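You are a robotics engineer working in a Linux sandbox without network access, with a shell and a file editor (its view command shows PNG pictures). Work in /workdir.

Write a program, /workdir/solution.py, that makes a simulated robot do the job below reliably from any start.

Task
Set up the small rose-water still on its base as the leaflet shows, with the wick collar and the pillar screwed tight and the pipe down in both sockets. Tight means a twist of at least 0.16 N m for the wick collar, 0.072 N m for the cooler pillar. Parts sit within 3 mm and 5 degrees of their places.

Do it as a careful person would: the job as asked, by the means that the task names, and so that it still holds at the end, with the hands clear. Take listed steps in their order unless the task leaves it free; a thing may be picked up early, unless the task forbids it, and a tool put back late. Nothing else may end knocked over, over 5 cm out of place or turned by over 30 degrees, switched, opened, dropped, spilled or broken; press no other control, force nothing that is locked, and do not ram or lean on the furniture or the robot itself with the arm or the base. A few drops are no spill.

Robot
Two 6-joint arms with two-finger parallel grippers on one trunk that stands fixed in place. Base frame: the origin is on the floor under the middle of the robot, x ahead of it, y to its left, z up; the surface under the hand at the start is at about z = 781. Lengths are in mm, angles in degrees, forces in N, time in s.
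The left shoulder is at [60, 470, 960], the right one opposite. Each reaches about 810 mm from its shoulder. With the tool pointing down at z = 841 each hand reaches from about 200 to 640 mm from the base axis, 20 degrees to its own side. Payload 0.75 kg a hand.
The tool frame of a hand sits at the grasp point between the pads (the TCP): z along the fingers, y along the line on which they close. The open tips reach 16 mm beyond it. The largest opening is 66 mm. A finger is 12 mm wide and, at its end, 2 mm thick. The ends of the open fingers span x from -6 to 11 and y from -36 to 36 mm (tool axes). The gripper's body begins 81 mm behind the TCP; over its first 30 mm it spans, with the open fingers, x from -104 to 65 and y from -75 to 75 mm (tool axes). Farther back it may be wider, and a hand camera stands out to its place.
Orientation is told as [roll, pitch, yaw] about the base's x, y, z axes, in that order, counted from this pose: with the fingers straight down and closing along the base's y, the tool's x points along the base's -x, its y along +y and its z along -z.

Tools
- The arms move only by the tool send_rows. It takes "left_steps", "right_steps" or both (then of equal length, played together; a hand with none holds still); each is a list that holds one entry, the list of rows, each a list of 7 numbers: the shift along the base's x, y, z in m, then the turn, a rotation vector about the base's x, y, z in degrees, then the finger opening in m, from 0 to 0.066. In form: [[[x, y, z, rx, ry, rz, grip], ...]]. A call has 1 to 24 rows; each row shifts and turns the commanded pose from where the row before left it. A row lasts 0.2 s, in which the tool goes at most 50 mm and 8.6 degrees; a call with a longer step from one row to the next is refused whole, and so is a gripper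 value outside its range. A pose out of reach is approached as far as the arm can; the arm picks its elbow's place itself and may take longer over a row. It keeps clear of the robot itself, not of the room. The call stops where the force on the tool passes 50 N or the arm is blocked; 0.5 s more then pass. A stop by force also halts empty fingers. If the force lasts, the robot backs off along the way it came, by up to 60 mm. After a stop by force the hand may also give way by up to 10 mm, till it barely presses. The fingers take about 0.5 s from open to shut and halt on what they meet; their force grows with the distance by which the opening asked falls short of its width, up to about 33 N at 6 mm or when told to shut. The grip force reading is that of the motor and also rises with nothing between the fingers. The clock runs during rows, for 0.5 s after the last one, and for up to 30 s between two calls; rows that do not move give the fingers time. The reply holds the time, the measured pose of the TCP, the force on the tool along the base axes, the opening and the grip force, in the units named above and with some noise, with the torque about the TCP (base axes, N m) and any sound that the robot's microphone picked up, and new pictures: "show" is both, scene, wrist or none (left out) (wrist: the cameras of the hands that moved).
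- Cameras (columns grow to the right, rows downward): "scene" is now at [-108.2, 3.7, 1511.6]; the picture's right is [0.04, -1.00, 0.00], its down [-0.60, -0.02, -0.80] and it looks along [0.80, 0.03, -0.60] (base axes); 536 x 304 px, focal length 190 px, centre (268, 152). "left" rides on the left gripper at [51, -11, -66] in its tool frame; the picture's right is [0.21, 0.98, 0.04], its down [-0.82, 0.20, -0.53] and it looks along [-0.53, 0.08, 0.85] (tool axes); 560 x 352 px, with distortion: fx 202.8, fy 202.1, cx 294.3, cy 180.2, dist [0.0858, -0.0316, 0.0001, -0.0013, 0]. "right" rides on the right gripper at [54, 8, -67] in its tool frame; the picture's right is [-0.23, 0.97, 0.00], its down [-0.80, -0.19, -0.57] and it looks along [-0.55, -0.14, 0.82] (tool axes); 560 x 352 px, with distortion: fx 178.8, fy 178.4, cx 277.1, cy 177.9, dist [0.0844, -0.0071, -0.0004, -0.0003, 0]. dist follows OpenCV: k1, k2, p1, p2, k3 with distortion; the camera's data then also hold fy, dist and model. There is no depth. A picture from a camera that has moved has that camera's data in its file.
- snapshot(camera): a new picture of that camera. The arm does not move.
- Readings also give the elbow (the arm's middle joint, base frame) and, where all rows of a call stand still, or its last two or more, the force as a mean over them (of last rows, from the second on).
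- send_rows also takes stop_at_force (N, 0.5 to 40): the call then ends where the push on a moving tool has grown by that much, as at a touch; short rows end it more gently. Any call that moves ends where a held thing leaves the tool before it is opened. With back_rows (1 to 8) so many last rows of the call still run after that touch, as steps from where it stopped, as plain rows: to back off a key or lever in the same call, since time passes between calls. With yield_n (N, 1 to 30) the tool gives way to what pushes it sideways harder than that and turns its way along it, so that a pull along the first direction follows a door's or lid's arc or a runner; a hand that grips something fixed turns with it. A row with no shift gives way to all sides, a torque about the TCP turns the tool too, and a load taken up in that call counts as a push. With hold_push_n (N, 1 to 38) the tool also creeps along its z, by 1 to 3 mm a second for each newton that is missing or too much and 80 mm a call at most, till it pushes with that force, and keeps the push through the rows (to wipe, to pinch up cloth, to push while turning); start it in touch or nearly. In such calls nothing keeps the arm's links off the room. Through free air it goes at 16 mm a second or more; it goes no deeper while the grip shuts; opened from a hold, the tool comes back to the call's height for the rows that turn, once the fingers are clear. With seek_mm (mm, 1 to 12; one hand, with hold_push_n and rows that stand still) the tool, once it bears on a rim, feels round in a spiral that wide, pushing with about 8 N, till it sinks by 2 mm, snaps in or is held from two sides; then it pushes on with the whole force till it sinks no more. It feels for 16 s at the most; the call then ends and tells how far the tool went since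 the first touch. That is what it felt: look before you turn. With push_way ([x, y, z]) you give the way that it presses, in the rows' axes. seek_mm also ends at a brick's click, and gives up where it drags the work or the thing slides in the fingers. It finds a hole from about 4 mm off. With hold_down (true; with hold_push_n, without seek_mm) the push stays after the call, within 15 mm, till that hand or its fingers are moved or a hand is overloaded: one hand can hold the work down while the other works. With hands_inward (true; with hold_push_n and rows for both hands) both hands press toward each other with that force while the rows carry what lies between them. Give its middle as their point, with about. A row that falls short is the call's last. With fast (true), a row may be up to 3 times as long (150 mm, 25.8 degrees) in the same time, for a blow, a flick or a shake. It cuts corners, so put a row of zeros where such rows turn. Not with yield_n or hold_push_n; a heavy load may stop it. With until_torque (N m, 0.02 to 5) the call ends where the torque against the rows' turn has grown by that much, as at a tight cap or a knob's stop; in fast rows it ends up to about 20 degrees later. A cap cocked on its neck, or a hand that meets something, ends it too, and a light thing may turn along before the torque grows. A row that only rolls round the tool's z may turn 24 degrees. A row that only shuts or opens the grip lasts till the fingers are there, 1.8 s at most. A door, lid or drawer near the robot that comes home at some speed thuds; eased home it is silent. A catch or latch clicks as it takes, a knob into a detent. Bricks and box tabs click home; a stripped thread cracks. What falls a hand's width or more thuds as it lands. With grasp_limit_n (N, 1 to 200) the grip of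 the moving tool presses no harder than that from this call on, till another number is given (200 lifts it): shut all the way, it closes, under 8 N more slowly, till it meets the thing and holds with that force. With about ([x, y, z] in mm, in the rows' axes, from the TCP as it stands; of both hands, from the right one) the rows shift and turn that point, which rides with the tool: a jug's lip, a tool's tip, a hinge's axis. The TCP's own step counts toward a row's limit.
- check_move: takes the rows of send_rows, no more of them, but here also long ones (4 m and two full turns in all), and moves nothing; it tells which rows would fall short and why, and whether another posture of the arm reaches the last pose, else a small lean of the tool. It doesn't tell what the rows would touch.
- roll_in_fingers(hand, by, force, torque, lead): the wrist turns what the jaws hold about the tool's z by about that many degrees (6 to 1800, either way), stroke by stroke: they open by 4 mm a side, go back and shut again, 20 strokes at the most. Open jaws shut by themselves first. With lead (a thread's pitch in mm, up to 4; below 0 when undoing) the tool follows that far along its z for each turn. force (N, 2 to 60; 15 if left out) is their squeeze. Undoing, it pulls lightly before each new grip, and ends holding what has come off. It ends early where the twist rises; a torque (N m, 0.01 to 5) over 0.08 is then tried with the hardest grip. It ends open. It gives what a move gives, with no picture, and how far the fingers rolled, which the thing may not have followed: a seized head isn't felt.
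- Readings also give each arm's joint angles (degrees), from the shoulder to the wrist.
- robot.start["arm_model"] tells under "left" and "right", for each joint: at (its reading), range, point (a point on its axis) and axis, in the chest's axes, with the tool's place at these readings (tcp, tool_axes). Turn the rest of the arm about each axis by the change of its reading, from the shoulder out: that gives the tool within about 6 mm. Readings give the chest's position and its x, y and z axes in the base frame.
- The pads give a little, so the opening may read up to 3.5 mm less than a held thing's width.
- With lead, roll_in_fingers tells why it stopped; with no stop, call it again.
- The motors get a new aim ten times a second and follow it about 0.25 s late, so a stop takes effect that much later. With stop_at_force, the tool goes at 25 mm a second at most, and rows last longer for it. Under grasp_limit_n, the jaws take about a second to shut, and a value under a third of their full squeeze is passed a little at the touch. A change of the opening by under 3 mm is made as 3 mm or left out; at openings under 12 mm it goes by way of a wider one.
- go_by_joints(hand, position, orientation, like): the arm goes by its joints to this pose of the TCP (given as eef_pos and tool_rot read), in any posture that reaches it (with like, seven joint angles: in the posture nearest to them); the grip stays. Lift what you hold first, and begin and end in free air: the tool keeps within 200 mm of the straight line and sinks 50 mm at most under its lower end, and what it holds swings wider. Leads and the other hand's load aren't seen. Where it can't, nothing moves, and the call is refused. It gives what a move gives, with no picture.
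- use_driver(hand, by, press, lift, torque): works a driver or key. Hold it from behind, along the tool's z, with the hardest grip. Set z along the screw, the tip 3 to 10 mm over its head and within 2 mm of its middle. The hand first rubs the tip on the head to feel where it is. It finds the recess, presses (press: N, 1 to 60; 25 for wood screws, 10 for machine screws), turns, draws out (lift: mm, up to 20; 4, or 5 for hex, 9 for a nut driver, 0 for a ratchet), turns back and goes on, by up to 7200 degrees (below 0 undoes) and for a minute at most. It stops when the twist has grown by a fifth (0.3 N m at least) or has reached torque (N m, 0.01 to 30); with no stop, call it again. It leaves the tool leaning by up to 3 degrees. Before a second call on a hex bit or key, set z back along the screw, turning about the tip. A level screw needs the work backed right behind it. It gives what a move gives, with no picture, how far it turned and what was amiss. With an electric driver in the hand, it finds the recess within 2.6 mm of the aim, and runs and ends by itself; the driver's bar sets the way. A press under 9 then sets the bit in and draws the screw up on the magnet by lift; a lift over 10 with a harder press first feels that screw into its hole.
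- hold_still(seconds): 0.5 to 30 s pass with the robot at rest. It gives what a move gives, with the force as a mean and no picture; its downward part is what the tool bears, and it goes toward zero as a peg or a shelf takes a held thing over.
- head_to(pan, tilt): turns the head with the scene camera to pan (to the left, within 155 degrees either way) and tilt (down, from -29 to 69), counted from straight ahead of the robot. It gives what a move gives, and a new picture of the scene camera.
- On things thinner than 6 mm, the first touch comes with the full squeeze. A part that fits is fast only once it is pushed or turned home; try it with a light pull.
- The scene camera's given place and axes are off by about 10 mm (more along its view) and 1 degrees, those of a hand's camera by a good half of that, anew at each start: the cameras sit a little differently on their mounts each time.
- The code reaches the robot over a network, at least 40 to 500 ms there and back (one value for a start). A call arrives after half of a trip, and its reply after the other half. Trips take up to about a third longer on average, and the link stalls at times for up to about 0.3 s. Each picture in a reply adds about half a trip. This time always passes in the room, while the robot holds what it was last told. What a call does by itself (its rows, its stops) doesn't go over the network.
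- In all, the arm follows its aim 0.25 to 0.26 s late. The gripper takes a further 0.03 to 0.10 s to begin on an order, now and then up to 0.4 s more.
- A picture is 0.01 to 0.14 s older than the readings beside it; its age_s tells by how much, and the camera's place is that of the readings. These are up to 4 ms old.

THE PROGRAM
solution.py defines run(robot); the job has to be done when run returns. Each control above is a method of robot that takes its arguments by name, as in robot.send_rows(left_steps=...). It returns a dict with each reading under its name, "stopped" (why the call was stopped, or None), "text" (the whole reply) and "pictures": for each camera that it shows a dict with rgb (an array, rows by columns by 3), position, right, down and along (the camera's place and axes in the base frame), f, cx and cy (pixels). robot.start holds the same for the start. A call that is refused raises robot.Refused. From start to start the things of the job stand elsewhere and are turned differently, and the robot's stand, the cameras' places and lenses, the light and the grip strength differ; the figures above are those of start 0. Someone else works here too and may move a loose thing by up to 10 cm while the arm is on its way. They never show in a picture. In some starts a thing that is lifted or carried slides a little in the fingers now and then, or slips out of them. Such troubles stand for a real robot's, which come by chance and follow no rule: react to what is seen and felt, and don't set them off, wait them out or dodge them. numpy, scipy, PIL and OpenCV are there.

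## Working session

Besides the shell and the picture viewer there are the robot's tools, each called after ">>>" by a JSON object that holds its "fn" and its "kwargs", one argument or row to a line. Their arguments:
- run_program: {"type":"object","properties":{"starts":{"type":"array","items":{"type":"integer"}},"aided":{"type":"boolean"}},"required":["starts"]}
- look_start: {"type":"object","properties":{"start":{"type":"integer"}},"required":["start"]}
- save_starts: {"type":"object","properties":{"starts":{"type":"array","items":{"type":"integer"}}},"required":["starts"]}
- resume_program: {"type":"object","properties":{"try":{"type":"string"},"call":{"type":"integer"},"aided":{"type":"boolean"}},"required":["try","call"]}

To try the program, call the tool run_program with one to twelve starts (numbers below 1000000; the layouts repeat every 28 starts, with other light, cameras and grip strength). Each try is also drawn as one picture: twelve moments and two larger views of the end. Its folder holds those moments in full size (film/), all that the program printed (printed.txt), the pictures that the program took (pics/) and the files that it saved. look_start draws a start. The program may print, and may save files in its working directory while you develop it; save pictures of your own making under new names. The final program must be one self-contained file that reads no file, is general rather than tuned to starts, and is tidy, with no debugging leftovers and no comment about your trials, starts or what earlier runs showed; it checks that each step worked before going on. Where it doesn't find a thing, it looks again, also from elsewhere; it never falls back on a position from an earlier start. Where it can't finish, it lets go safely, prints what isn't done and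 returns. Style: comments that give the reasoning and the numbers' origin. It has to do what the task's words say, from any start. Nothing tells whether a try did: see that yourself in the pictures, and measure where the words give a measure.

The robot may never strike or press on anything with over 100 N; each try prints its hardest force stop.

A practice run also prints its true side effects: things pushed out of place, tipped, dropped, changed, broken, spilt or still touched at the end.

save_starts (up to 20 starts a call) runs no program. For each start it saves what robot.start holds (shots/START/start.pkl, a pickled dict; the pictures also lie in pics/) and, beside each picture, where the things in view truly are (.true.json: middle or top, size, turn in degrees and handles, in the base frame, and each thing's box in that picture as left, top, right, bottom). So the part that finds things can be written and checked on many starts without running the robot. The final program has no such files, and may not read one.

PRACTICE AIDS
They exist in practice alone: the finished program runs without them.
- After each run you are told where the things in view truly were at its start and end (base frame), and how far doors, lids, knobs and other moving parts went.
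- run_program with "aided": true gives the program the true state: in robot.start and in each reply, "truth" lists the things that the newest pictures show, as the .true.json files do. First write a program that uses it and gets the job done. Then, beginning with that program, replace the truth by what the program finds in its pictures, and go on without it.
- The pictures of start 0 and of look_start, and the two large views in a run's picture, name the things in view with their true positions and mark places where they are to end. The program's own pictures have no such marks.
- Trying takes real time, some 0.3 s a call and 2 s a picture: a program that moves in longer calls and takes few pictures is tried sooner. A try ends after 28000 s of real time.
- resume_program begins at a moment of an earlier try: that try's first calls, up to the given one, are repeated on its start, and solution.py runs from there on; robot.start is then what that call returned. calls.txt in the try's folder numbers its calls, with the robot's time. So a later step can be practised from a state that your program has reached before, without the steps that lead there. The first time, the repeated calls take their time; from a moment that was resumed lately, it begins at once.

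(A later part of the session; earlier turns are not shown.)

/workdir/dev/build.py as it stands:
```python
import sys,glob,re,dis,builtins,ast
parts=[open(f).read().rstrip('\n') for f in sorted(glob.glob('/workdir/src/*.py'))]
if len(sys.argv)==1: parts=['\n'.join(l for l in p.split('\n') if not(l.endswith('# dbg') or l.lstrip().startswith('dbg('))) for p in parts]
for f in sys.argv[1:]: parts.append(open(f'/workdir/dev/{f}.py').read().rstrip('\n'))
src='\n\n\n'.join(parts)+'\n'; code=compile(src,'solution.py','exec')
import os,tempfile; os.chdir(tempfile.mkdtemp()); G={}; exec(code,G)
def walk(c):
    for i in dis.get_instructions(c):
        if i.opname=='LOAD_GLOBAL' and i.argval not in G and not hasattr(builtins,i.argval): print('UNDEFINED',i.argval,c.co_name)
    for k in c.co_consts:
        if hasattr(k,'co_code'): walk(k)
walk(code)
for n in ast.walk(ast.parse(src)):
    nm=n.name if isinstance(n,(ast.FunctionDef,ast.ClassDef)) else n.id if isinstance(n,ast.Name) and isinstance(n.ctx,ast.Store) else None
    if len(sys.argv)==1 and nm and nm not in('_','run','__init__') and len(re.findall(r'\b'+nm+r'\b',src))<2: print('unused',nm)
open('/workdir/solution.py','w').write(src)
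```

>>> {"fn": "run_program", "kwargs": {
  "starts": [224,225,226,227,228,229,230,231,232,234],
  "aided": true
}}

```text
start 224: the program ran to its end; ended at 1586 s after 971 calls; force stops 0; side effects: none; picture: runs/055_start224/film.png
truly, at the start (base frame, mm): still base middle [553.0, -134.0, 798.0], turned -75.0 degrees; spirit burner middle [461.0, 142.0, 821.0], turned -94.0 degrees; stove ring middle [499.0, 283.0, 837.0], turned 21.0 degrees; still pot middle [626.0, 305.0, 845.0], turned -37.0 degrees; petal basket middle [556.0, 180.0, 832.0], turned -39.0 degrees; onion head middle [650.0, 176.0, 843.0], turned 152.0 degrees; receiver bottle middle [357.0, -503.0, 842.0], turned -156.0 degrees; drip funnel middle [335.0, -381.0, 807.0], turned -140.0 degrees; cooler drum middle [442.0, -396.0, 836.0], turned -96.0 degrees; swan neck pipe middle [545.0, -466.0, 828.0], turned -96.0 degrees; wick collar middle [306.0, -447.0, 816.0], turned 9.0 degrees; cooler pillar middle [464.0, -533.0, 868.0], turned 101.0 degrees; still cooler board middle [432.0, -455.0, 806.0], turned -96.0 degrees; still pot board middle [566.0, 237.0, 791.0], turned -89.0 degrees
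truly, at the end (base frame, mm): still base middle [531.0, -113.0, 798.0], turned -72.0 degrees; spirit burner middle [508.0, -41.0, 812.0], turned -149.0 degrees; stove ring middle [508.0, -43.0, 837.0], turned -79.0 degrees; still pot middle [508.0, -43.0, 908.0], turned -111.0 degrees; onion head middle [509.0, -43.0, 983.0], turned 103.0 degrees; receiver bottle middle [561.0, -203.0, 832.0], turned 120.0 degrees; drip funnel middle [560.0, -203.0, 875.0], turned -116.0 degrees; cooler drum middle [579.0, -196.0, 952.0], turned -71.0 degrees; swan neck pipe middle [533.0, -123.0, 1023.0], turned -73.0 degrees; cooler pillar middle [615.0, -184.0, 884.0], turned -112.0 degrees; still cooler board middle [431.0, -455.0, 806.0], turned -95.0 degrees; small green t-shirt middle [560.0, 615.0, 816.0], its own corners (two of the hem, then the upper outer ends) [[533.0, 571.0, 789.0], [548.0, 635.0, 788.0], [552.0, 703.0, 788.0], [588.0, 545.0, 788.0]], the middle of its top edge [582.0, 668.0, 809.0], 20% lying open; small wicker basket middle [554.0, 615.0, 819.0], turned -98.0 degrees
truly, parts that move: kitchen scale tare button slides from 0 (shut) to 2 (open) mm: -0 at the start, -0 to -0 on the way, -0 at the end
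Seated the burner: 0.6 mm aside, 1.4 mm up, 1.0 degrees off.
Seated the collar: 0.0 mm aside, 3.7 mm up, 0.0 degrees off.
Tightened the collar: 1160 degrees, 0.28 N m.
Seated the burner: 1.1 mm aside, 0.7 mm up, 0.4 degrees off.
Seated the ring: 1.0 mm aside, 0.7 mm up, 0.3 degrees off.
Seated the pot: 0.9 mm aside, 0.7 mm up, 0.2 degrees off.
Seated the basket: 0.2 mm aside, 0.0 mm up, 0.4 degrees off.
Seated the head: 0.5 mm aside, -0.2 mm up, 0.1 degrees off.
Seated the pillar: 0.0 mm aside, 3.6 mm up, 0.0 degrees off.
Tightened the pillar: 1393 degrees, 0.18 N m.
Seated the bottle: 1.3 mm aside, 0.1 mm up, 0.9 degrees off.
Seated the funnel: 2.3 mm aside, 0.7 mm up, 1.5 degrees off.
Seated the drum: 0.4 mm aside, 2.0 mm up, 1.7 degrees off.
Seated the pipe: 0.3 mm aside, -0.0 mm up, 1.6 degrees off.
The still is set up.

start 225: the program ran to its end; ended at 1433 s after 908 calls; force stops 0; side effects: none; picture: runs/055_start225/film.png
truly, at the start (base frame, mm): still base middle [511.0, -31.0, 800.0], turned -71.0 degrees; spirit burner middle [300.0, 228.0, 823.0], turned -106.0 degrees; stove ring middle [303.0, 344.0, 838.0], turned 100.0 degrees; still pot middle [477.0, 352.0, 846.0], turned -1.0 degrees; petal basket middle [426.0, 200.0, 834.0], turned 100.0 degrees; onion head middle [512.0, 251.0, 844.0], turned 154.0 degrees; receiver bottle middle [442.0, -456.0, 841.0], turned 112.0 degrees; drip funnel middle [360.0, -300.0, 803.0], turned 148.0 degrees; cooler drum middle [530.0, -307.0, 835.0], turned -84.0 degrees; swan neck pipe middle [634.0, -361.0, 828.0], turned -89.0 degrees; wick collar middle [448.0, -362.0, 817.0], turned -113.0 degrees; cooler pillar middle [566.0, -432.0, 866.0], turned 123.0 degrees; still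 cooler board middle [527.0, -363.0, 807.0], turned -89.0 degrees; still pot board middle [422.0, 293.0, 794.0], turned -84.0 degrees
truly, at the end (base frame, mm): still base middle [512.0, -33.0, 800.0], turned -71.0 degrees; spirit burner middle [490.0, 34.0, 813.0], turned 100.0 degrees; stove ring middle [490.0, 33.0, 836.0], turned 118.0 degrees; still pot middle [490.0, 33.0, 903.0], turned -59.0 degrees; onion head middle [490.0, 33.0, 974.0], turned 110.0 degrees; receiver bottle middle [542.0, -116.0, 831.0], turned -130.0 degrees; drip funnel middle [542.0, -116.0, 872.0], turned 106.0 degrees; cooler drum middle [558.0, -110.0, 944.0], turned -71.0 degrees; swan neck pipe middle [513.0, -42.0, 1011.0], turned -72.0 degrees; cooler pillar middle [592.0, -99.0, 881.0], turned 29.0 degrees; still pot board middle [422.0, 293.0, 794.0], turned -84.0 degrees; small green t-shirt middle [333.0, 703.0, 819.0], its own corners (two of the hem, then the upper outer ends) [[319.0, 652.0, 791.0], [316.0, 718.0, 791.0], [301.0, 785.0, 791.0], [378.0, 643.0, 791.0]], the middle of its top edge [340.0, 759.0, 812.0], 20% lying open; still cooler board middle [527.0, -363.0, 807.0], turned -89.0 degrees; small wicker basket middle [327.0, 701.0, 821.0], turned -83.0 degrees; saffron mortar middle [561.0, 650.0, 818.0], turned -83.0 degrees
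truly, parts that move: kitchen scale tare button slides from 0 (shut) to 2 (open) mm: -0 at the start, -0 to -0 on the way, -0 at the end
Seated the burner: 0.6 mm aside, 1.2 mm up, 0.3 degrees off.
Seated the collar: 0.0 mm aside, 3.8 mm up, 0.0 degrees off.
Tightened the collar: 1240 degrees, 0.32 N m.
Seated the burner: 0.8 mm aside, 0.8 mm up, 0.4 degrees off.
Seated the ring: 0.8 mm aside, 1.1 mm up, 0.7 degrees off.
Seated the pot: 1.5 mm aside, 0.7 mm up, 0.3 degrees off.
Seated the basket: 0.3 mm aside, -0.7 mm up, 0.3 degrees off.
Seated the head: 0.5 mm aside, -1.0 mm up, 0.4 degrees off.
Seated the pillar: 0.0 mm aside, 4.1 mm up, 0.0 degrees off.
Tightened the pillar: 1632 degrees, 0.17 N m.
Seated the bottle: 0.3 mm aside, -0.1 mm up, 0.5 degrees off.
Seated the funnel: 1.1 mm aside, 0.9 mm up, 1.3 degrees off.
Seated the drum: 0.8 mm aside, 2.0 mm up, 1.8 degrees off.
Seated the pipe: 0.4 mm aside, -0.6 mm up, 1.9 degrees off.
The still is set up.

start 226: the simulator could not run this start; take another

start 227: the program ran to its end; ended at 2075 s after 1075 calls; force stops 0; side effects: none; picture: runs/055_start227/film.png
truly, at the start (base frame, mm): still base middle [518.0, 74.0, 803.0], turned -101.0 degrees; spirit burner middle [329.0, 317.0, 826.0], turned 108.0 degrees; stove ring middle [322.0, 475.0, 842.0], turned -101.0 degrees; still pot middle [511.0, 462.0, 850.0], turned -154.0 degrees; petal basket middle [400.0, 316.0, 837.0], turned -62.0 degrees; onion head middle [513.0, 323.0, 848.0], turned -49.0 degrees; receiver bottle middle [439.0, -326.0, 845.0], turned 3.0 degrees; drip funnel middle [340.0, -228.0, 800.0], turned -19.0 degrees; cooler drum middle [513.0, -210.0, 839.0], turned -85.0 degrees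; swan neck pipe middle [623.0, -258.0, 832.0], turned -85.0 degrees; wick collar middle [402.0, -268.0, 821.0], turned 73.0 degrees; cooler pillar middle [558.0, -336.0, 871.0], turned 45.0 degrees; still cooler board middle [513.0, -267.0, 811.0], turned -85.0 degrees; still pot board middle [425.0, 411.0, 797.0], turned -81.0 degrees
truly, at the end (base frame, mm): still base middle [614.0, 47.0, 803.0], turned -99.0 degrees; spirit burner middle [625.0, 118.0, 816.0], turned -34.0 degrees; stove ring middle [625.0, 118.0, 840.0], turned -18.0 degrees; still pot middle [624.0, 119.0, 909.0], turned 89.0 degrees; onion head middle [624.0, 119.0, 982.0], turned 175.0 degrees; receiver bottle middle [601.0, -44.0, 835.0], turned 108.0 degrees; drip funnel middle [601.0, -44.0, 877.0], turned 154.0 degrees; cooler drum middle [619.0, -46.0, 952.0], turned -100.0 degrees; swan neck pipe middle [611.0, 39.0, 1021.0], turned -99.0 degrees; wick collar middle [625.0, 118.0, 838.0], turned -107.0 degrees; cooler pillar middle [656.0, -52.0, 887.0], turned 27.0 degrees; still pot board middle [425.0, 411.0, 797.0], turned -81.0 degrees; still cooler board middle [513.0, -267.0, 811.0], turned -85.0 degrees; small green t-shirt middle [361.0, 780.0, 821.0], its own corners (two of the hem, then the upper outer ends) [[345.0, 730.0, 794.0], [344.0, 796.0, 793.0], [332.0, 863.0, 794.0], [404.0, 718.0, 794.0]], the middle of its top edge [370.0, 836.0, 814.0], 20% lying open; small wicker basket middle [355.0, 778.0, 824.0], turned -85.0 degrees
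truly, parts that move: kitchen scale tare button slides from 0 (shut) to 2 (open) mm: -0 at the start, -0 to -0 on the way, -0 at the end
Seated the burner: 1.3 mm aside, 1.4 mm up, 0.2 degrees off.
Starting over with the collar: the base seems to have moved.
Seated the collar: 0.0 mm aside, 3.0 mm up, 0.0 degrees off.
Tightened the collar: 1107 degrees, 0.28 N m.
Seated the burner: 0.4 mm aside, 1.1 mm up, 0.0 degrees off.
Seated the ring: 1.1 mm aside, 0.9 mm up, 1.4 degrees off.
Seated the pot: 1.3 mm aside, 0.2 mm up, 0.6 degrees off.
Seated the basket: 0.6 mm aside, -0.6 mm up, 0.3 degrees off.
Seated the head: 2.2 mm aside, 0.9 mm up, 2.9 degrees off.
Seated the pillar: 0.0 mm aside, 1.6 mm up, 0.0 degrees off.
Tightened the pillar: 1350 degrees, 0.14 N m.
Seated the bottle: 0.3 mm aside, -0.3 mm up, 0.5 degrees off.
Seated the funnel: 0.4 mm aside, -0.4 mm up, 1.0 degrees off.
Seated the drum: 1.3 mm aside, 1.9 mm up, 1.7 degrees off.
Seated the pipe: 0.7 mm aside, 1.4 mm up, 2.1 degrees off.
The still is set up.

start 228: the simulator could not run this start; take another

start 229: the program ran to its end; ended at 1742 s after 1010 calls; force stops 0; side effects: none; picture: runs/055_start229/film.png
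truly, at the start (base frame, mm): still base middle [547.0, 42.0, 795.0], turned -99.0 degrees; spirit burner middle [342.0, 310.0, 820.0], turned 140.0 degrees; stove ring middle [359.0, 478.0, 837.0], turned -167.0 degrees; still pot middle [542.0, 445.0, 845.0], turned -93.0 degrees; petal basket middle [459.0, 298.0, 832.0], turned 125.0 degrees; onion head middle [561.0, 308.0, 843.0], turned 43.0 degrees; receiver bottle middle [484.0, -381.0, 838.0], turned -144.0 degrees; drip funnel middle [364.0, -251.0, 791.0], turned -38.0 degrees; cooler drum middle [548.0, -234.0, 832.0], turned -84.0 degrees; swan neck pipe middle [664.0, -283.0, 824.0], turned -84.0 degrees; wick collar middle [431.0, -335.0, 813.0], turned 160.0 degrees; cooler pillar middle [597.0, -365.0, 865.0], turned -54.0 degrees; still cooler board middle [550.0, -294.0, 803.0], turned -84.0 degrees; still pot board middle [470.0, 403.0, 789.0], turned -91.0 degrees
truly, at the end (base frame, mm): still base middle [538.0, 38.0, 795.0], turned -103.0 degrees; spirit burner middle [554.0, 111.0, 809.0], turned 140.0 degrees; stove ring middle [554.0, 112.0, 833.0], turned 144.0 degrees; still pot middle [554.0, 112.0, 905.0], turned -91.0 degrees; onion head middle [553.0, 112.0, 981.0], turned 60.0 degrees; receiver bottle middle [517.0, -54.0, 828.0], turned -83.0 degrees; drip funnel middle [517.0, -54.0, 872.0], turned 160.0 degrees; cooler drum middle [536.0, -58.0, 949.0], turned -103.0 degrees; swan neck pipe middle [534.0, 29.0, 1021.0], turned -103.0 degrees; cooler pillar middle [573.0, -67.0, 882.0], turned -148.0 degrees; still pot board middle [470.0, 403.0, 789.0], turned -91.0 degrees; small green t-shirt middle [383.0, 751.0, 812.0], its own corners (two of the hem, then the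 upper outer ends) [[368.0, 701.0, 785.0], [367.0, 766.0, 785.0], [354.0, 833.0, 785.0], [427.0, 690.0, 785.0]], the middle of its top edge [392.0, 807.0, 805.0], 20% lying open; small wicker basket middle [378.0, 749.0, 815.0], turned -84.0 degrees; still cooler board middle [550.0, -294.0, 803.0], turned -84.0 degrees; saffron mortar middle [598.0, 625.0, 812.0], turned -28.0 degrees
truly, parts that move: kitchen scale tare button slides from 0 (shut) to 2 (open) mm: -0 at the start, -0 to -0 on the way, -0 at the end
Seated the burner: 0.1 mm aside, 1.4 mm up, 0.5 degrees off.
Seated the collar: 0.0 mm aside, 1.9 mm up, 0.0 degrees off.
Tightened the collar: 1000 degrees, 0.27 N m.
Seated the burner: 0.3 mm aside, 0.6 mm up, 0.2 degrees off.
Seated the ring: 1.5 mm aside, 1.1 mm up, 0.5 degrees off.
Seated the pot: 1.2 mm aside, 0.8 mm up, 0.6 degrees off.
Seated the basket: 0.5 mm aside, -0.4 mm up, 0.4 degrees off.
Seated the head: 0.9 mm aside, -0.4 mm up, 0.3 degrees off.
Seated the pillar: 0.0 mm aside, 4.1 mm up, 0.0 degrees off.
Tightened the pillar: 1800 degrees, 0.14 N m.
Seated the bottle: 0.1 mm aside, -0.1 mm up, 0.6 degrees off.
Seated the funnel: 0.2 mm aside, 0.1 mm up, 1.3 degrees off.
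Seated the drum: 1.2 mm aside, 1.3 mm up, 0.7 degrees off.
Seated the pipe: 0.4 mm aside, -0.1 mm up, 2.3 degrees off.
The still is set up.

start 230: the program ran to its end; ended at 1582 s after 907 calls; force stops 0; side effects: none; picture: runs/055_start230/film.png
truly, at the start (base frame, mm): still base middle [566.0, -28.0, 790.0], turned -103.0 degrees; spirit burner middle [508.0, 302.0, 813.0], turned -50.0 degrees; stove ring middle [646.0, 446.0, 829.0], turned -171.0 degrees; still pot middle [488.0, 430.0, 836.0], turned 29.0 degrees; petal basket middle [571.0, 302.0, 824.0], turned -148.0 degrees; onion head middle [677.0, 304.0, 834.0], turned -71.0 degrees; receiver bottle middle [423.0, -401.0, 831.0], turned 71.0 degrees; drip funnel middle [361.0, -290.0, 787.0], turned 63.0 degrees; cooler drum middle [539.0, -273.0, 825.0], turned -98.0 degrees; swan neck pipe middle [632.0, -342.0, 818.0], turned -98.0 degrees; wick collar middle [446.0, -319.0, 807.0], turned -108.0 degrees; cooler pillar middle [554.0, -401.0, 856.0], turned 57.0 degrees; still cooler board middle [527.0, -327.0, 797.0], turned -98.0 degrees; still pot board middle [594.0, 374.0, 785.0], turned -86.0 degrees
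truly, at the end (base frame, mm): still base middle [565.0, -31.0, 790.0], turned -103.0 degrees; spirit burner middle [581.0, 37.0, 803.0], turned -87.0 degrees; stove ring middle [581.0, 36.0, 826.0], turned 96.0 degrees; still pot middle [582.0, 36.0, 893.0], turned -100.0 degrees; onion head middle [582.0, 37.0, 963.0], turned -130.0 degrees; receiver bottle middle [546.0, -117.0, 821.0], turned 156.0 degrees; drip funnel middle [546.0, -118.0, 862.0], turned -165.0 degrees; cooler drum middle [563.0, -120.0, 933.0], turned -104.0 degrees; swan neck pipe middle [563.0, -38.0, 1000.0], turned -104.0 degrees; cooler pillar middle [598.0, -129.0, 871.0], turned 164.0 degrees; still cooler board middle [527.0, -327.0, 797.0], turned -98.0 degrees; still pot board middle [594.0, 374.0, 785.0], turned -86.0 degrees; small green t-shirt middle [489.0, 736.0, 809.0], its own corners (two of the hem, then the upper outer ends) [[468.0, 688.0, 782.0], [474.0, 753.0, 781.0], [469.0, 821.0, 781.0], [526.0, 670.0, 781.0]], the middle of its top edge [504.0, 790.0, 802.0], 20% lying open; small wicker basket middle [484.0, 734.0, 812.0], turned -91.0 degrees
truly, parts that move: kitchen scale tare button slides from 0 (shut) to 2 (open) mm: -0 at the start, -0 to -0 on the way, -0 at the end
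Seated the burner: 0.9 mm aside, 1.0 mm up, 1.3 degrees off.
Seated the collar: 0.0 mm aside, 2.6 mm up, 0.0 degrees off.
Tightened the collar: 1021 degrees, 0.37 N m.
Seated the burner: 0.4 mm aside, 0.8 mm up, 0.7 degrees off.
Seated the ring: 1.2 mm aside, 1.0 mm up, 0.5 degrees off.
Seated the pot: 0.6 mm aside, 0.6 mm up, 0.2 degrees off.
Seated the basket: 0.3 mm aside, -0.4 mm up, 0.7 degrees off.
Seated the head: 0.7 mm aside, 0.6 mm up, 0.1 degrees off.
Seated the pillar: 0.0 mm aside, 3.5 mm up, 0.0 degrees off.
Tightened the pillar: 1412 degrees, 0.16 N m.
Seated the bottle: 0.2 mm aside, -0.5 mm up, 0.6 degrees off.
Seated the funnel: 0.9 mm aside, 0.7 mm up, 0.9 degrees off.
Seated the drum: 0.4 mm aside, 2.3 mm up, 2.1 degrees off.
Seated the pipe: 0.1 mm aside, 1.6 mm up, 2.4 degrees off.
The still is set up.

start 231: the program ran to its end; ended at 1636 s after 1040 calls; force stops 0; side effects: none; picture: runs/055_start231/film.png
truly, at the start (base frame, mm): still base middle [515.0, -14.0, 795.0], turned -83.0 degrees; spirit burner middle [385.0, 233.0, 818.0], turned -12.0 degrees; stove ring middle [434.0, 374.0, 835.0], turned 147.0 degrees; still pot middle [553.0, 399.0, 843.0], turned 126.0 degrees; petal basket middle [464.0, 267.0, 830.0], turned -61.0 degrees; onion head middle [598.0, 248.0, 841.0], turned -161.0 degrees; receiver bottle middle [392.0, -406.0, 838.0], turned 159.0 degrees; drip funnel middle [378.0, -283.0, 804.0], turned 130.0 degrees; cooler drum middle [485.0, -289.0, 832.0], turned -93.0 degrees; swan neck pipe middle [592.0, -349.0, 824.0], turned -91.0 degrees; wick collar middle [357.0, -338.0, 813.0], turned 42.0 degrees; cooler pillar middle [518.0, -422.0, 864.0], turned -9.0 degrees; still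 cooler board middle [480.0, -348.0, 802.0], turned -91.0 degrees; still pot board middle [494.0, 334.0, 789.0], turned -88.0 degrees
truly, at the end (base frame, mm): still base middle [514.0, -14.0, 795.0], turned -84.0 degrees; spirit burner middle [506.0, 58.0, 808.0], turned -109.0 degrees; stove ring middle [507.0, 58.0, 833.0], turned 56.0 degrees; still pot middle [508.0, 58.0, 903.0], turned 104.0 degrees; onion head middle [508.0, 59.0, 977.0], turned -152.0 degrees; receiver bottle middle [525.0, -106.0, 828.0], turned -98.0 degrees; drip funnel middle [525.0, -106.0, 870.0], turned 179.0 degrees; cooler drum middle [543.0, -104.0, 946.0], turned -84.0 degrees; swan neck pipe middle [515.0, -24.0, 1017.0], turned -85.0 degrees; wick collar middle [506.0, 58.0, 830.0], turned -75.0 degrees; cooler pillar middle [581.0, -101.0, 880.0], turned 7.0 degrees; still cooler board middle [480.0, -348.0, 802.0], turned -91.0 degrees; still pot board middle [494.0, 334.0, 789.0], turned -88.0 degrees; small green t-shirt middle [369.0, 719.0, 813.0], its own corners (two of the hem, then the upper outer ends) [[352.0, 670.0, 785.0], [353.0, 736.0, 785.0], [343.0, 803.0, 785.0], [410.0, 656.0, 785.0]], the middle of its top edge [380.0, 775.0, 806.0], 20% lying open; small wicker basket middle [363.0, 717.0, 815.0], turned -86.0 degrees
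truly, parts that move: kitchen scale tare button slides from 0 (shut) to 2 (open) mm: -0 at the start, -0 to -0 on the way, -0 at the end
Seated the burner: 1.0 mm aside, 1.4 mm up, 1.0 degrees off.
Seated the collar: 0.0 mm aside, 4.2 mm up, 0.0 degrees off.
Tightened the collar: 1320 degrees, 0.24 N m.
Seated the burner: 0.4 mm aside, 0.7 mm up, 0.1 degrees off.
Seated the ring: 0.4 mm aside, 1.2 mm up, 0.7 degrees off.
Seated the pot: 1.9 mm aside, 0.2 mm up, 0.7 degrees off.
Seated the basket: 0.6 mm aside, -1.2 mm up, 0.1 degrees off.
Seated the head: 1.3 mm aside, 0.0 mm up, 0.1 degrees off.
Seated the pillar: 0.0 mm aside, 4.1 mm up, 0.0 degrees off.
Tightened the pillar: 1680 degrees, 0.12 N m.
Seated the bottle: 0.4 mm aside, -0.1 mm up, 0.2 degrees off.
Seated the funnel: 0.7 mm aside, 0.5 mm up, 0.4 degrees off.
Seated the drum: 0.6 mm aside, 2.0 mm up, 1.5 degrees off.
Seated the pipe: 0.3 mm aside, -0.0 mm up, 1.3 degrees off.
The still is set up.

start 232: the program ran to its end; ended at 1948 s after 1013 calls; force stops 0; side effects: none; picture: runs/055_start232/film.png
truly, at the start (base frame, mm): still base middle [479.0, 27.0, 806.0], turned -95.0 degrees; spirit burner middle [478.0, 292.0, 830.0], turned 14.0 degrees; stove ring middle [417.0, 407.0, 846.0], turned 56.0 degrees; still pot middle [565.0, 419.0, 853.0], turned 109.0 degrees; petal basket middle [369.0, 291.0, 841.0], turned -80.0 degrees; onion head middle [552.0, 295.0, 852.0], turned -122.0 degrees; receiver bottle middle [374.0, -349.0, 848.0], turned 177.0 degrees; drip funnel middle [296.0, -216.0, 809.0], turned -153.0 degrees; cooler drum middle [464.0, -233.0, 842.0], turned -86.0 degrees; swan neck pipe middle [572.0, -282.0, 834.0], turned -86.0 degrees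; wick collar middle [370.0, -288.0, 823.0], turned 94.0 degrees; cooler pillar middle [507.0, -358.0, 873.0], turned 8.0 degrees; still cooler board middle [464.0, -290.0, 814.0], turned -86.0 degrees; still pot board middle [490.0, 362.0, 801.0], turned -95.0 degrees; leaflet middle [771.0, -254.0, 923.0], turned -88.0 degrees
truly, at the end (base frame, mm): still base middle [481.0, 25.0, 806.0], turned -95.0 degrees; spirit burner middle [488.0, 96.0, 819.0], turned -41.0 degrees; stove ring middle [487.0, 96.0, 843.0], turned -20.0 degrees; still pot middle [487.0, 97.0, 911.0], turned 92.0 degrees; onion head middle [486.0, 97.0, 983.0], turned 167.0 degrees; receiver bottle middle [474.0, -64.0, 838.0], turned -108.0 degrees; drip funnel middle [474.0, -65.0, 879.0], turned -147.0 degrees; cooler drum middle [492.0, -65.0, 953.0], turned -97.0 degrees; swan neck pipe middle [479.0, 17.0, 1020.0], turned -95.0 degrees; wick collar middle [488.0, 96.0, 841.0], turned -50.0 degrees; cooler pillar middle [528.0, -69.0, 888.0], turned 112.0 degrees; still pot board middle [490.0, 362.0, 801.0], turned -95.0 degrees; still cooler board middle [464.0, -290.0, 814.0], turned -86.0 degrees; small green t-shirt middle [436.0, 771.0, 825.0], its own corners (two of the hem, then the upper outer ends) [[414.0, 724.0, 797.0], [422.0, 789.0, 797.0], [419.0, 857.0, 797.0], [471.0, 704.0, 797.0]], the middle of its top edge [453.0, 825.0, 818.0], 20% lying open; small wicker basket middle [431.0, 770.0, 827.0], turned -92.0 degrees
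truly, parts that move: kitchen scale tare button slides from 0 (shut) to 2 (open) mm: -0 at the start, -0 to -0 on the way, -0 at the end
Seated the burner: 1.1 mm aside, 1.3 mm up, 0.6 degrees off.
Seated the collar: 0.0 mm aside, 4.0 mm up, 0.0 degrees off.
Tightened the collar: 1231 degrees, 0.25 N m.
Seated the burner: 0.8 mm aside, 0.6 mm up, 0.2 degrees off.
Seated the ring: 0.9 mm aside, 1.0 mm up, 0.6 degrees off.
Seated the pot: 1.4 mm aside, -0.4 mm up, 0.5 degrees off.
Seated the basket: 0.7 mm aside, -0.6 mm up, 0.4 degrees off.
Seated the head: 0.9 mm aside, 0.2 mm up, 0.7 degrees off.
Seated the pillar: 0.0 mm aside, 4.1 mm up, 0.0 degrees off.
Tightened the pillar: 1742 degrees, 0.15 N m.
Seated the bottle: 0.4 mm aside, 0.4 mm up, 0.7 degrees off.
Seated the funnel: 0.5 mm aside, -0.4 mm up, 1.0 degrees off.
Seated the drum: 0.7 mm aside, 1.7 mm up, 3.8 degrees off.
Seated the pipe: 1.1 mm aside, -1.9 mm up, 1.4 degrees off.
The still is set up.

start 234: the program ran to its end; ended at 694 s after 311 calls; force stops 0; side effects: rs wick on the floor; picture: runs/055_start234/film.png
truly, at the start (base frame, mm): still base middle [518.0, 142.0, 795.0], turned -111.0 degrees; spirit burner middle [444.0, 423.0, 820.0], turned -7.0 degrees; stove ring middle [501.0, 560.0, 837.0], turned -152.0 degrees; still pot middle [375.0, 558.0, 844.0], turned -5.0 degrees; petal basket middle [355.0, 439.0, 832.0], turned -104.0 degrees; onion head middle [547.0, 434.0, 842.0], turned 93.0 degrees; receiver bottle middle [441.0, -306.0, 838.0], turned -97.0 degrees; drip funnel middle [342.0, -123.0, 798.0], turned 141.0 degrees; cooler drum middle [521.0, -143.0, 832.0], turned -85.0 degrees; swan neck pipe middle [633.0, -192.0, 824.0],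 turned -85.0 degrees; wick collar middle [407.0, -206.0, 813.0], turned 19.0 degrees; cooler pillar middle [566.0, -271.0, 864.0], turned -168.0 degrees; still cooler board middle [521.0, -201.0, 803.0], turned -85.0 degrees; still pot board middle [449.0, 518.0, 790.0], turned -85.0 degrees
truly, at the end (base frame, mm): still base middle [518.0, 142.0, 795.0], turned -111.0 degrees; spirit burner middle [544.0, 211.0, 809.0], turned -118.0 degrees; stove ring middle [501.0, 560.0, 837.0], turned -152.0 degrees; still pot middle [375.0, 558.0, 844.0], turned -5.0 degrees; petal basket middle [355.0, 439.0, 832.0], turned -104.0 degrees; onion head middle [547.0, 434.0, 842.0], turned 93.0 degrees; receiver bottle middle [441.0, -306.0, 838.0], turned -97.0 degrees; drip funnel middle [342.0, -123.0, 798.0], turned 141.0 degrees; cooler drum middle [521.0, -143.0, 832.0], turned -85.0 degrees; swan neck pipe middle [633.0, -192.0, 824.0], turned -85.0 degrees; cooler pillar middle [566.0, -271.0, 864.0], turned -168.0 degrees; still pot board middle [449.0, 518.0, 790.0], turned -85.0 degrees
truly, parts that move: kitchen scale tare button slides from 0 (shut) to 2 (open) mm: -0 at the start, -0 to -0 on the way, -0 at the end
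Seated the burner: 0.5 mm aside, 1.5 mm up, 0.9 degrees off.
Starting over with the collar: the collar has slipped out of the fingers.
Starting over with the collar: the collar is nowhere to be seen.
Starting over with the collar: no hand can bring the collar to its place.
Starting over with the collar: the collar is nowhere to be seen.
Starting over with the collar: no hand can bring the collar to its place.
Stopped: no hand can bring the collar to its place. Not done: seat the collar, tighten the collar, seat the ring, seat the pot, seat the basket, seat the head, seat the pillar, tighten the pillar, seat the bottle, seat the funnel, seat the drum, seat the pipe.
```

```bash
cd /workdir && python3 dev/res.py 055; ls runs | tail -15
```

```text
055_start224  pillar 1393 stalled×5 T0.26 collar 1160 stalled×2 T0.37 | fails 0
055_start225  pillar 1632 stalled×2 T0.25 collar 1240 stalled×3 T0.32 pipe[-0.3 -2.  -1. ] y-1 t4 | fails 0
055_start226  pillar 1750 stalled×2 T0.16 collar 1145 stalled×2 T0.26 | fails 11
055_start227  pillar 1350 stalled×6 T0.05 collar 1107 stalled×5 T0.28 | fails 1
055_start228  pillar 1560 stalled×3 T0.15 collar 1145 stalled×4 T0.35 | fails 4
055_start229  pillar 1800 stalled×11 T0.09 collar 1000 stalled×2 T0.30 | fails 0
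055_start230  pillar 1412 stalled×3 T0.18 collar 1021 stalled×4 T0.37 | fails 0
055_start231  pillar 1680 stalled×11 T0.12 collar 1320 stalled×5 T0.24 basket[ 0.3  2.7 -0.6] y39 t0 | fails 0
055_start232  pillar 1742 stalled×3 T0.20 collar 1231 stalled×4 T0.46 | fails 0
055_start234  collar dist-seat 1690.9 yaw 153 tilt 90/0 ring[-310.7 -165.7    3. ] y-41 t0 pot[-263.7 -282.6  -59.5] y106 t0 basket[-145.4 -258.6  -97.6] y7 t0 head[-209.6  -77.6 -135.8] y-156 t0 pillar[275.6 135.7 -17.2] y-57 t0 bottle[353.1  88.7   8.5] y14 t0 funnel[217.7 -69.3 -73.6] y-108 t0 drum[ 172.3   85.8 -115.2] y26 t0 pipe[ 261.   227.1 -193.9] y26 t0 | fails 6
051_start221
051_start222
052_start124
053_start124
054_start124
055_start224
055_start225
055_start226
055_start227
055_start228
055_start229
055_start230
055_start231
055_start232
055_start234
```

```bash
cd /workdir && for s in 226 228 234; do echo "== $s"; ls runs/055_start$s; tail -30 runs/055_start$s/printed.txt; done
```

```text
== 226
cal2.pkl
dbg.txt
log.pkl
pics
printed.txt
solution.py
st_0014.pkl
st_0075.pkl
st_0134.pkl
st_0203.pkl
st_0315.pkl
st_0368.pkl
st_0448.pkl
st_0506.pkl
st_0508.pkl
st_0510.pkl
st_0591.pkl
st_0640.pkl
st_0718.pkl
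st_0799.pkl
st_0866.pkl
st_0926.pkl
st_0990.pkl
st_1324.pkl
st_1387.pkl
st_1428.pkl
st_1506.pkl
Seated the burner: 0.9 mm aside, 1.6 mm up, 0.2 degrees off.
Seated the collar: 0.0 mm aside, 4.2 mm up, 0.0 degrees off.
Tightened the collar: 1145 degrees, 0.24 N m.
Seated the burner: 0.6 mm aside, 1.4 mm up, 1.2 degrees off.
Seated the ring: 0.8 mm aside, 0.6 mm up, 0.2 degrees off.
Starting over with the pot: stopped in row 11 (right hand): the arm was blocked; the commanded pose is now the measured one.
Starting over with the pot: stopped in row 8 (right hand): the arm was blocked; the commanded pose is now the measured one.
Starting over with the pot: stopped in row 6 (right hand): the arm was blocked; the commanded pose is now the measured one.
Starting over with the pot: stopped in row 5 (right hand): the force on the tool passed its limit at 50 N (the readings are from after the stop); the commanded pose is now the measured one.
Seated the pot: 1.0 mm aside, 0.6 mm up, 0.5 degrees off.
Seated the basket: 0.4 mm aside, -0.6 mm up, 0.4 degrees off.
Seated the head: 0.7 mm aside, -0.9 mm up, 0.2 degrees off.
Seated the pillar: 0.0 mm aside, 4.1 mm up, 0.0 degrees off.
Tightened the pillar: 1750 degrees, 0.16 N m.
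Seated the bottle: 0.7 mm aside, 0.4 mm up, 0.3 degrees off.
Seated the funnel: 0.6 mm aside, -0.8 mm up, 0.9 degrees off.
Seated the drum: 0.8 mm aside, 1.7 mm up, 1.7 degrees off.
== 228
cal2.pkl
dbg.txt
log.pkl
pics
printed.txt
solution.py
st_0014.pkl
st_0048.pkl
st_0118.pkl
st_0239.pkl
st_0279.pkl
st_0312.pkl
st_0347.pkl
st_0388.pkl
st_0421.pkl
st_0490.pkl
st_0681.pkl
st_0745.pkl
st_0779.pkl
st_0901.pkl
st_1007.pkl
st_1034.pkl
st_1087.pkl
st_1117.pkl
st_1176.pkl
st_1223.pkl
st_1233.pkl
st_1280.pkl
st_1356.pkl
Seated the burner: 1.1 mm aside, 1.3 mm up, 0.2 degrees off.
Seated the collar: 0.0 mm aside, 3.4 mm up, 0.0 degrees off.
Tightened the collar: 1145 degrees, 0.28 N m.
Seated the burner: 0.9 mm aside, 0.8 mm up, 0.7 degrees off.
Seated the ring: 0.6 mm aside, 0.4 mm up, 0.4 degrees off.
Seated the pot: 0.9 mm aside, 0.3 mm up, 0.4 degrees off.
Seated the basket: 0.6 mm aside, -0.4 mm up, 0.8 degrees off.
Seated the head: 0.5 mm aside, -0.3 mm up, 0.5 degrees off.
Seated the pillar: 0.0 mm aside, 4.1 mm up, 0.0 degrees off.
Tightened the pillar: 1560 degrees, 0.15 N m.
Seated the bottle: 0.6 mm aside, -0.2 mm up, 0.4 degrees off.
Seated the funnel: 1.2 mm aside, 0.1 mm up, 1.1 degrees off.
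Seated the drum: 0.6 mm aside, 2.0 mm up, 1.1 degrees off.
Starting over with the pipe: the base is not where it was.
Starting over with the drum: the fingers have missed the pipe.
Starting over with the drum: the drum is not where it was.
Starting over with the drum: the drum is nowhere to be seen.
Seated the drum: 0.7 mm aside, 1.3 mm up, 0.9 degrees off.
== 234
cal2.pkl
calls.txt
dbg.txt
film
film.png
log.pkl
pics
printed.txt
solution.py
st_0014.pkl
st_0047.pkl
st_0058.pkl
st_0106.pkl
st_0115.pkl
st_0162.pkl
st_0208.pkl
st_0217.pkl
st_0264.pkl
st_0310.pkl
Seated the burner: 0.5 mm aside, 1.5 mm up, 0.9 degrees off.
Starting over with the collar: the collar has slipped out of the fingers.
Starting over with the collar: the collar is nowhere to be seen.
Starting over with the collar: no hand can bring the collar to its place.
Starting over with the collar: the collar is nowhere to be seen.
Starting over with the collar: no hand can bring the collar to its place.
Stopped: no hand can bring the collar to its place. Not done: seat the collar, tighten the collar, seat the ring, seat the pot, seat the basket, seat the head, seat the pillar, tighten the pillar, seat the bottle, seat the funnel, seat the drum, seat the pipe.
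```

```bash
cd /workdir && python3 dev/build.py && cmp solution.py old/solution_051.py && echo same; wc -l src/*; df -h . | tail -1; python3 dev/summ.py 055 226 228 234 | cut -c1-220 | head -120
```

```text
same
   167 src/a_kinematics.py
   197 src/b_rig.py
   218 src/c_camera.py
   149 src/d_shapes.py
   246 src/e_fit.py
   315 src/f_scene.py
   134 src/g_room.py
   344 src/h_plan.py
   428 src/i_handling.py
   284 src/j_job.py
  2482 total
/dev/vda        252G   19G   63G  23% /
055_start226 seat pipe@1506 2408.3 
  [draw_nearer base@14] base [-24. -17. 0. -0. -0. -12.] 78.0 27.0 17.3 left; base [-27. -22. -0. 0. -0. -10.] 26.0; 
  [seat burner@75] 2 descents; 
  [tighten collar@203] check burner 0.49 318 [-2.6 -0.5 1.7 -3.1 -6.8 1.2]; verify collar 0.39 507 [ 0.5 -2.1 0.4]; strokes 1106:0.38 1125:0.04 1145:0.26 sq22 n50; 
  [seat burner@315] inhand burner 0.3 532 [ 0.5 -0.1 0.7 -0.1 0.5 0.3]; inhand burner 0.3 532 [ 0.5 -0.1 0.7 -0.1 0.5 0.3]; 
  [seat ring@368] inhand ring 0.76 599 [-4.2 -0. 5. 0.5 -0.6 1.1]; 2 descents; 
  [seat pot@448] FAIL stall; FAIL stall; FAIL stall; FAIL pot stopped in row 11 (right hand): the arm was blocked; the commanded pose is now the measured one 506; 
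  [recover pot@506] FAIL pot stopped in row 8 (right hand): the arm was blocked; the commanded pose is now the measured one 508; 
  [recover pot@508] FAIL pot stopped in row 6 (right hand): the arm was blocked; the commanded pose is now the measured one 510; 
  [recover pot@510] FAIL stall; inhand pot 0.55 362 [-1.9 -1. 10.9 3. -8.8 0.3]; 
  [seat pot@591] FAIL stall; FAIL pot stopped in row 5 (right hand): the force on the tool passed its limit at 50 N (the readings are from after the stop); the; 
  [seat pot@718] FAIL stall; FAIL stall; check pot 0.66 321 [ 4.8 -4.6 -2.7 0.4 0.1 0. ]; inhand pot 0.54 373 [ -3.4 -1.7 14.6 1.7 -12.3 -1.8]; check base 0.9 1082 [ 4. -4.2 0.7 0.1 0.1 0.1]; 2 descents; 
  [seat basket@799] 2 descents; 
  [seat head@866] 2 descents; 
  [tighten pillar@990] strokes 1717:0.23 1733:0.16 1750:0.16 sq26 n105; 
  [seat bottle@1324] 2 descents; 
  [seat drum@1428] approach [ 2.2 0.4 2. 0.2 -0.3 0.8] [5.3, 0.8, 11.3]; 16 descents; 
  [seat pipe@1506] inhand pipe 0.33 249 [-0.2 -0.1 0.2 0.1 -0.3 0.1]; inhand pipe 0.33 249 [-0.2 -0.1 0.2 0.1 -0.3 0.1];
055_start228 seat pipe@1356 2400.3 
  [tighten collar@118] check burner 0.34 308 [-0.3 0.1 -0.5 1.1 0.5 0.1]; strokes 1106:0.37 1125:0.35 1145:0.28 sq30 n50; 
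  [tighten pillar@490] strokes 1520:0.15 1540:0.13 1560:0.19 sq30 n78; 
  [seat bottle@681] 2 descents; 
  [seat drum@779] approach [ 0.9 -0.4 1.8 0.2 0.1 -0.5] [0.9, 0.1, 6.6]; 26 descents; 
  [seat pipe@901] route 0.56 [4. 4.]; check base 0.34 598 [ 0.6 -0.2 -1.1 0.1 0. 0.5]; check base 0.19 701 [-0.5 0.1 -0.1 -0. -0. -0. ]; FAIL pipe the base is not where it was 1007; 21 descents; 
  [recover pipe@1007] review pillar 0.28 5808 [-0.6 0.3 -0.3 0.1 0.4 0. ]; review drum 0.49 5043 [ -0.8 10.9 0.4 -2.6 1.5 -13.9]; 
  [seat drum@1034] verify drum 0.26 1874 [0.7 1.4 0.8]; verify drum 0.34 2877 [3.8 0.2 7.2]; verify drum 0.32 3643 [ 5.2 -1. 7.2]; approach [ 0.9 -0.2 -3.9 -0.3 -0.5 0.3] [2.0, -0.6, -8.7]; FAIL drum the fingers have mis
  [recover drum@1087] review drum 0.35 267 [ 0.6 0.7 -0. -0.1 -0.6 -1.5]; 
  [seat drum@1117] check drum 0.03 1153 [ 0.2 -0. -0.1 -0. 0. -0. ]; FAIL drum the drum is not where it was 1176; 6 descents; 
  [recover drum@1176] review drum 0.1 4696 [ 12.8 6.6 -1.4 -8.9 -8.8 -14.2]; 
  [seat drum@1223] verify drum 0.31 1620 [ 3.2 1. 12.2]; verify drum 0.34 2775 [ 2.7 -0.9 9.7]; verify drum 0.35 3764 [ 3.4 -1.7 10.5]; FAIL drum the drum is nowhere to be seen 1233; 
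  [seat drum@1280] verify drum 0.57 1848 [5. 1.3 8.8]; verify drum 0.28 2724 [ 3.2 -6.8 10.5]; verify drum 0.48 3860 [ 3.1 0.8 10.4]; 14 descents;
055_start234 end@310 687.2 
  [seat collar@47] gone? pillar 0.31 200; FAIL collar the collar has slipped out of the fingers 58; 
  [recover collar@58] SOUND 84 thud, thud, thud; 
  [seat collar@106] verify collar 0.32 347 [ 4.6 -1.5 7.4]; verify collar 0.24 587 [ 4.6 -2.6 5.9]; verify collar 0.21 850 [ 2.2 13.6 7.4]; FAIL collar the collar is nowhere to be seen 115; 
  [seat collar@162] FAIL collar no hand can bring the collar to its place 162; 
  [seat collar@208] verify collar 0.2 413 [0.1 1. 0.1]; verify collar 0.2 647 [0. 1. 0.1]; verify collar 0.16 849 [0. 1. 0.1]; FAIL collar the collar is nowhere to be seen 217; 
  [seat collar@264] FAIL collar no hand can bring the collar to its place 264; 
  [recover collar@264] review collar 0.57 1277 [-9. -2. 3.6 9.7 -1.5 6.9]; 
  [seat collar@310] FAIL collar no hand can bring the collar to its place 310; 
  [end@310] FINAL collar dist-seat 1690.9 yaw 153 tilt 90/0; FINAL ring [-310.7 -165.7 3. ] yaw -41 tilt 0; FINAL pot [-263.7 -282.6 -59.5] yaw 106 tilt 0; FINAL basket [-145.4 -258.6 -97.6] yaw 7 tilt 0; FINAL head [-20
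```

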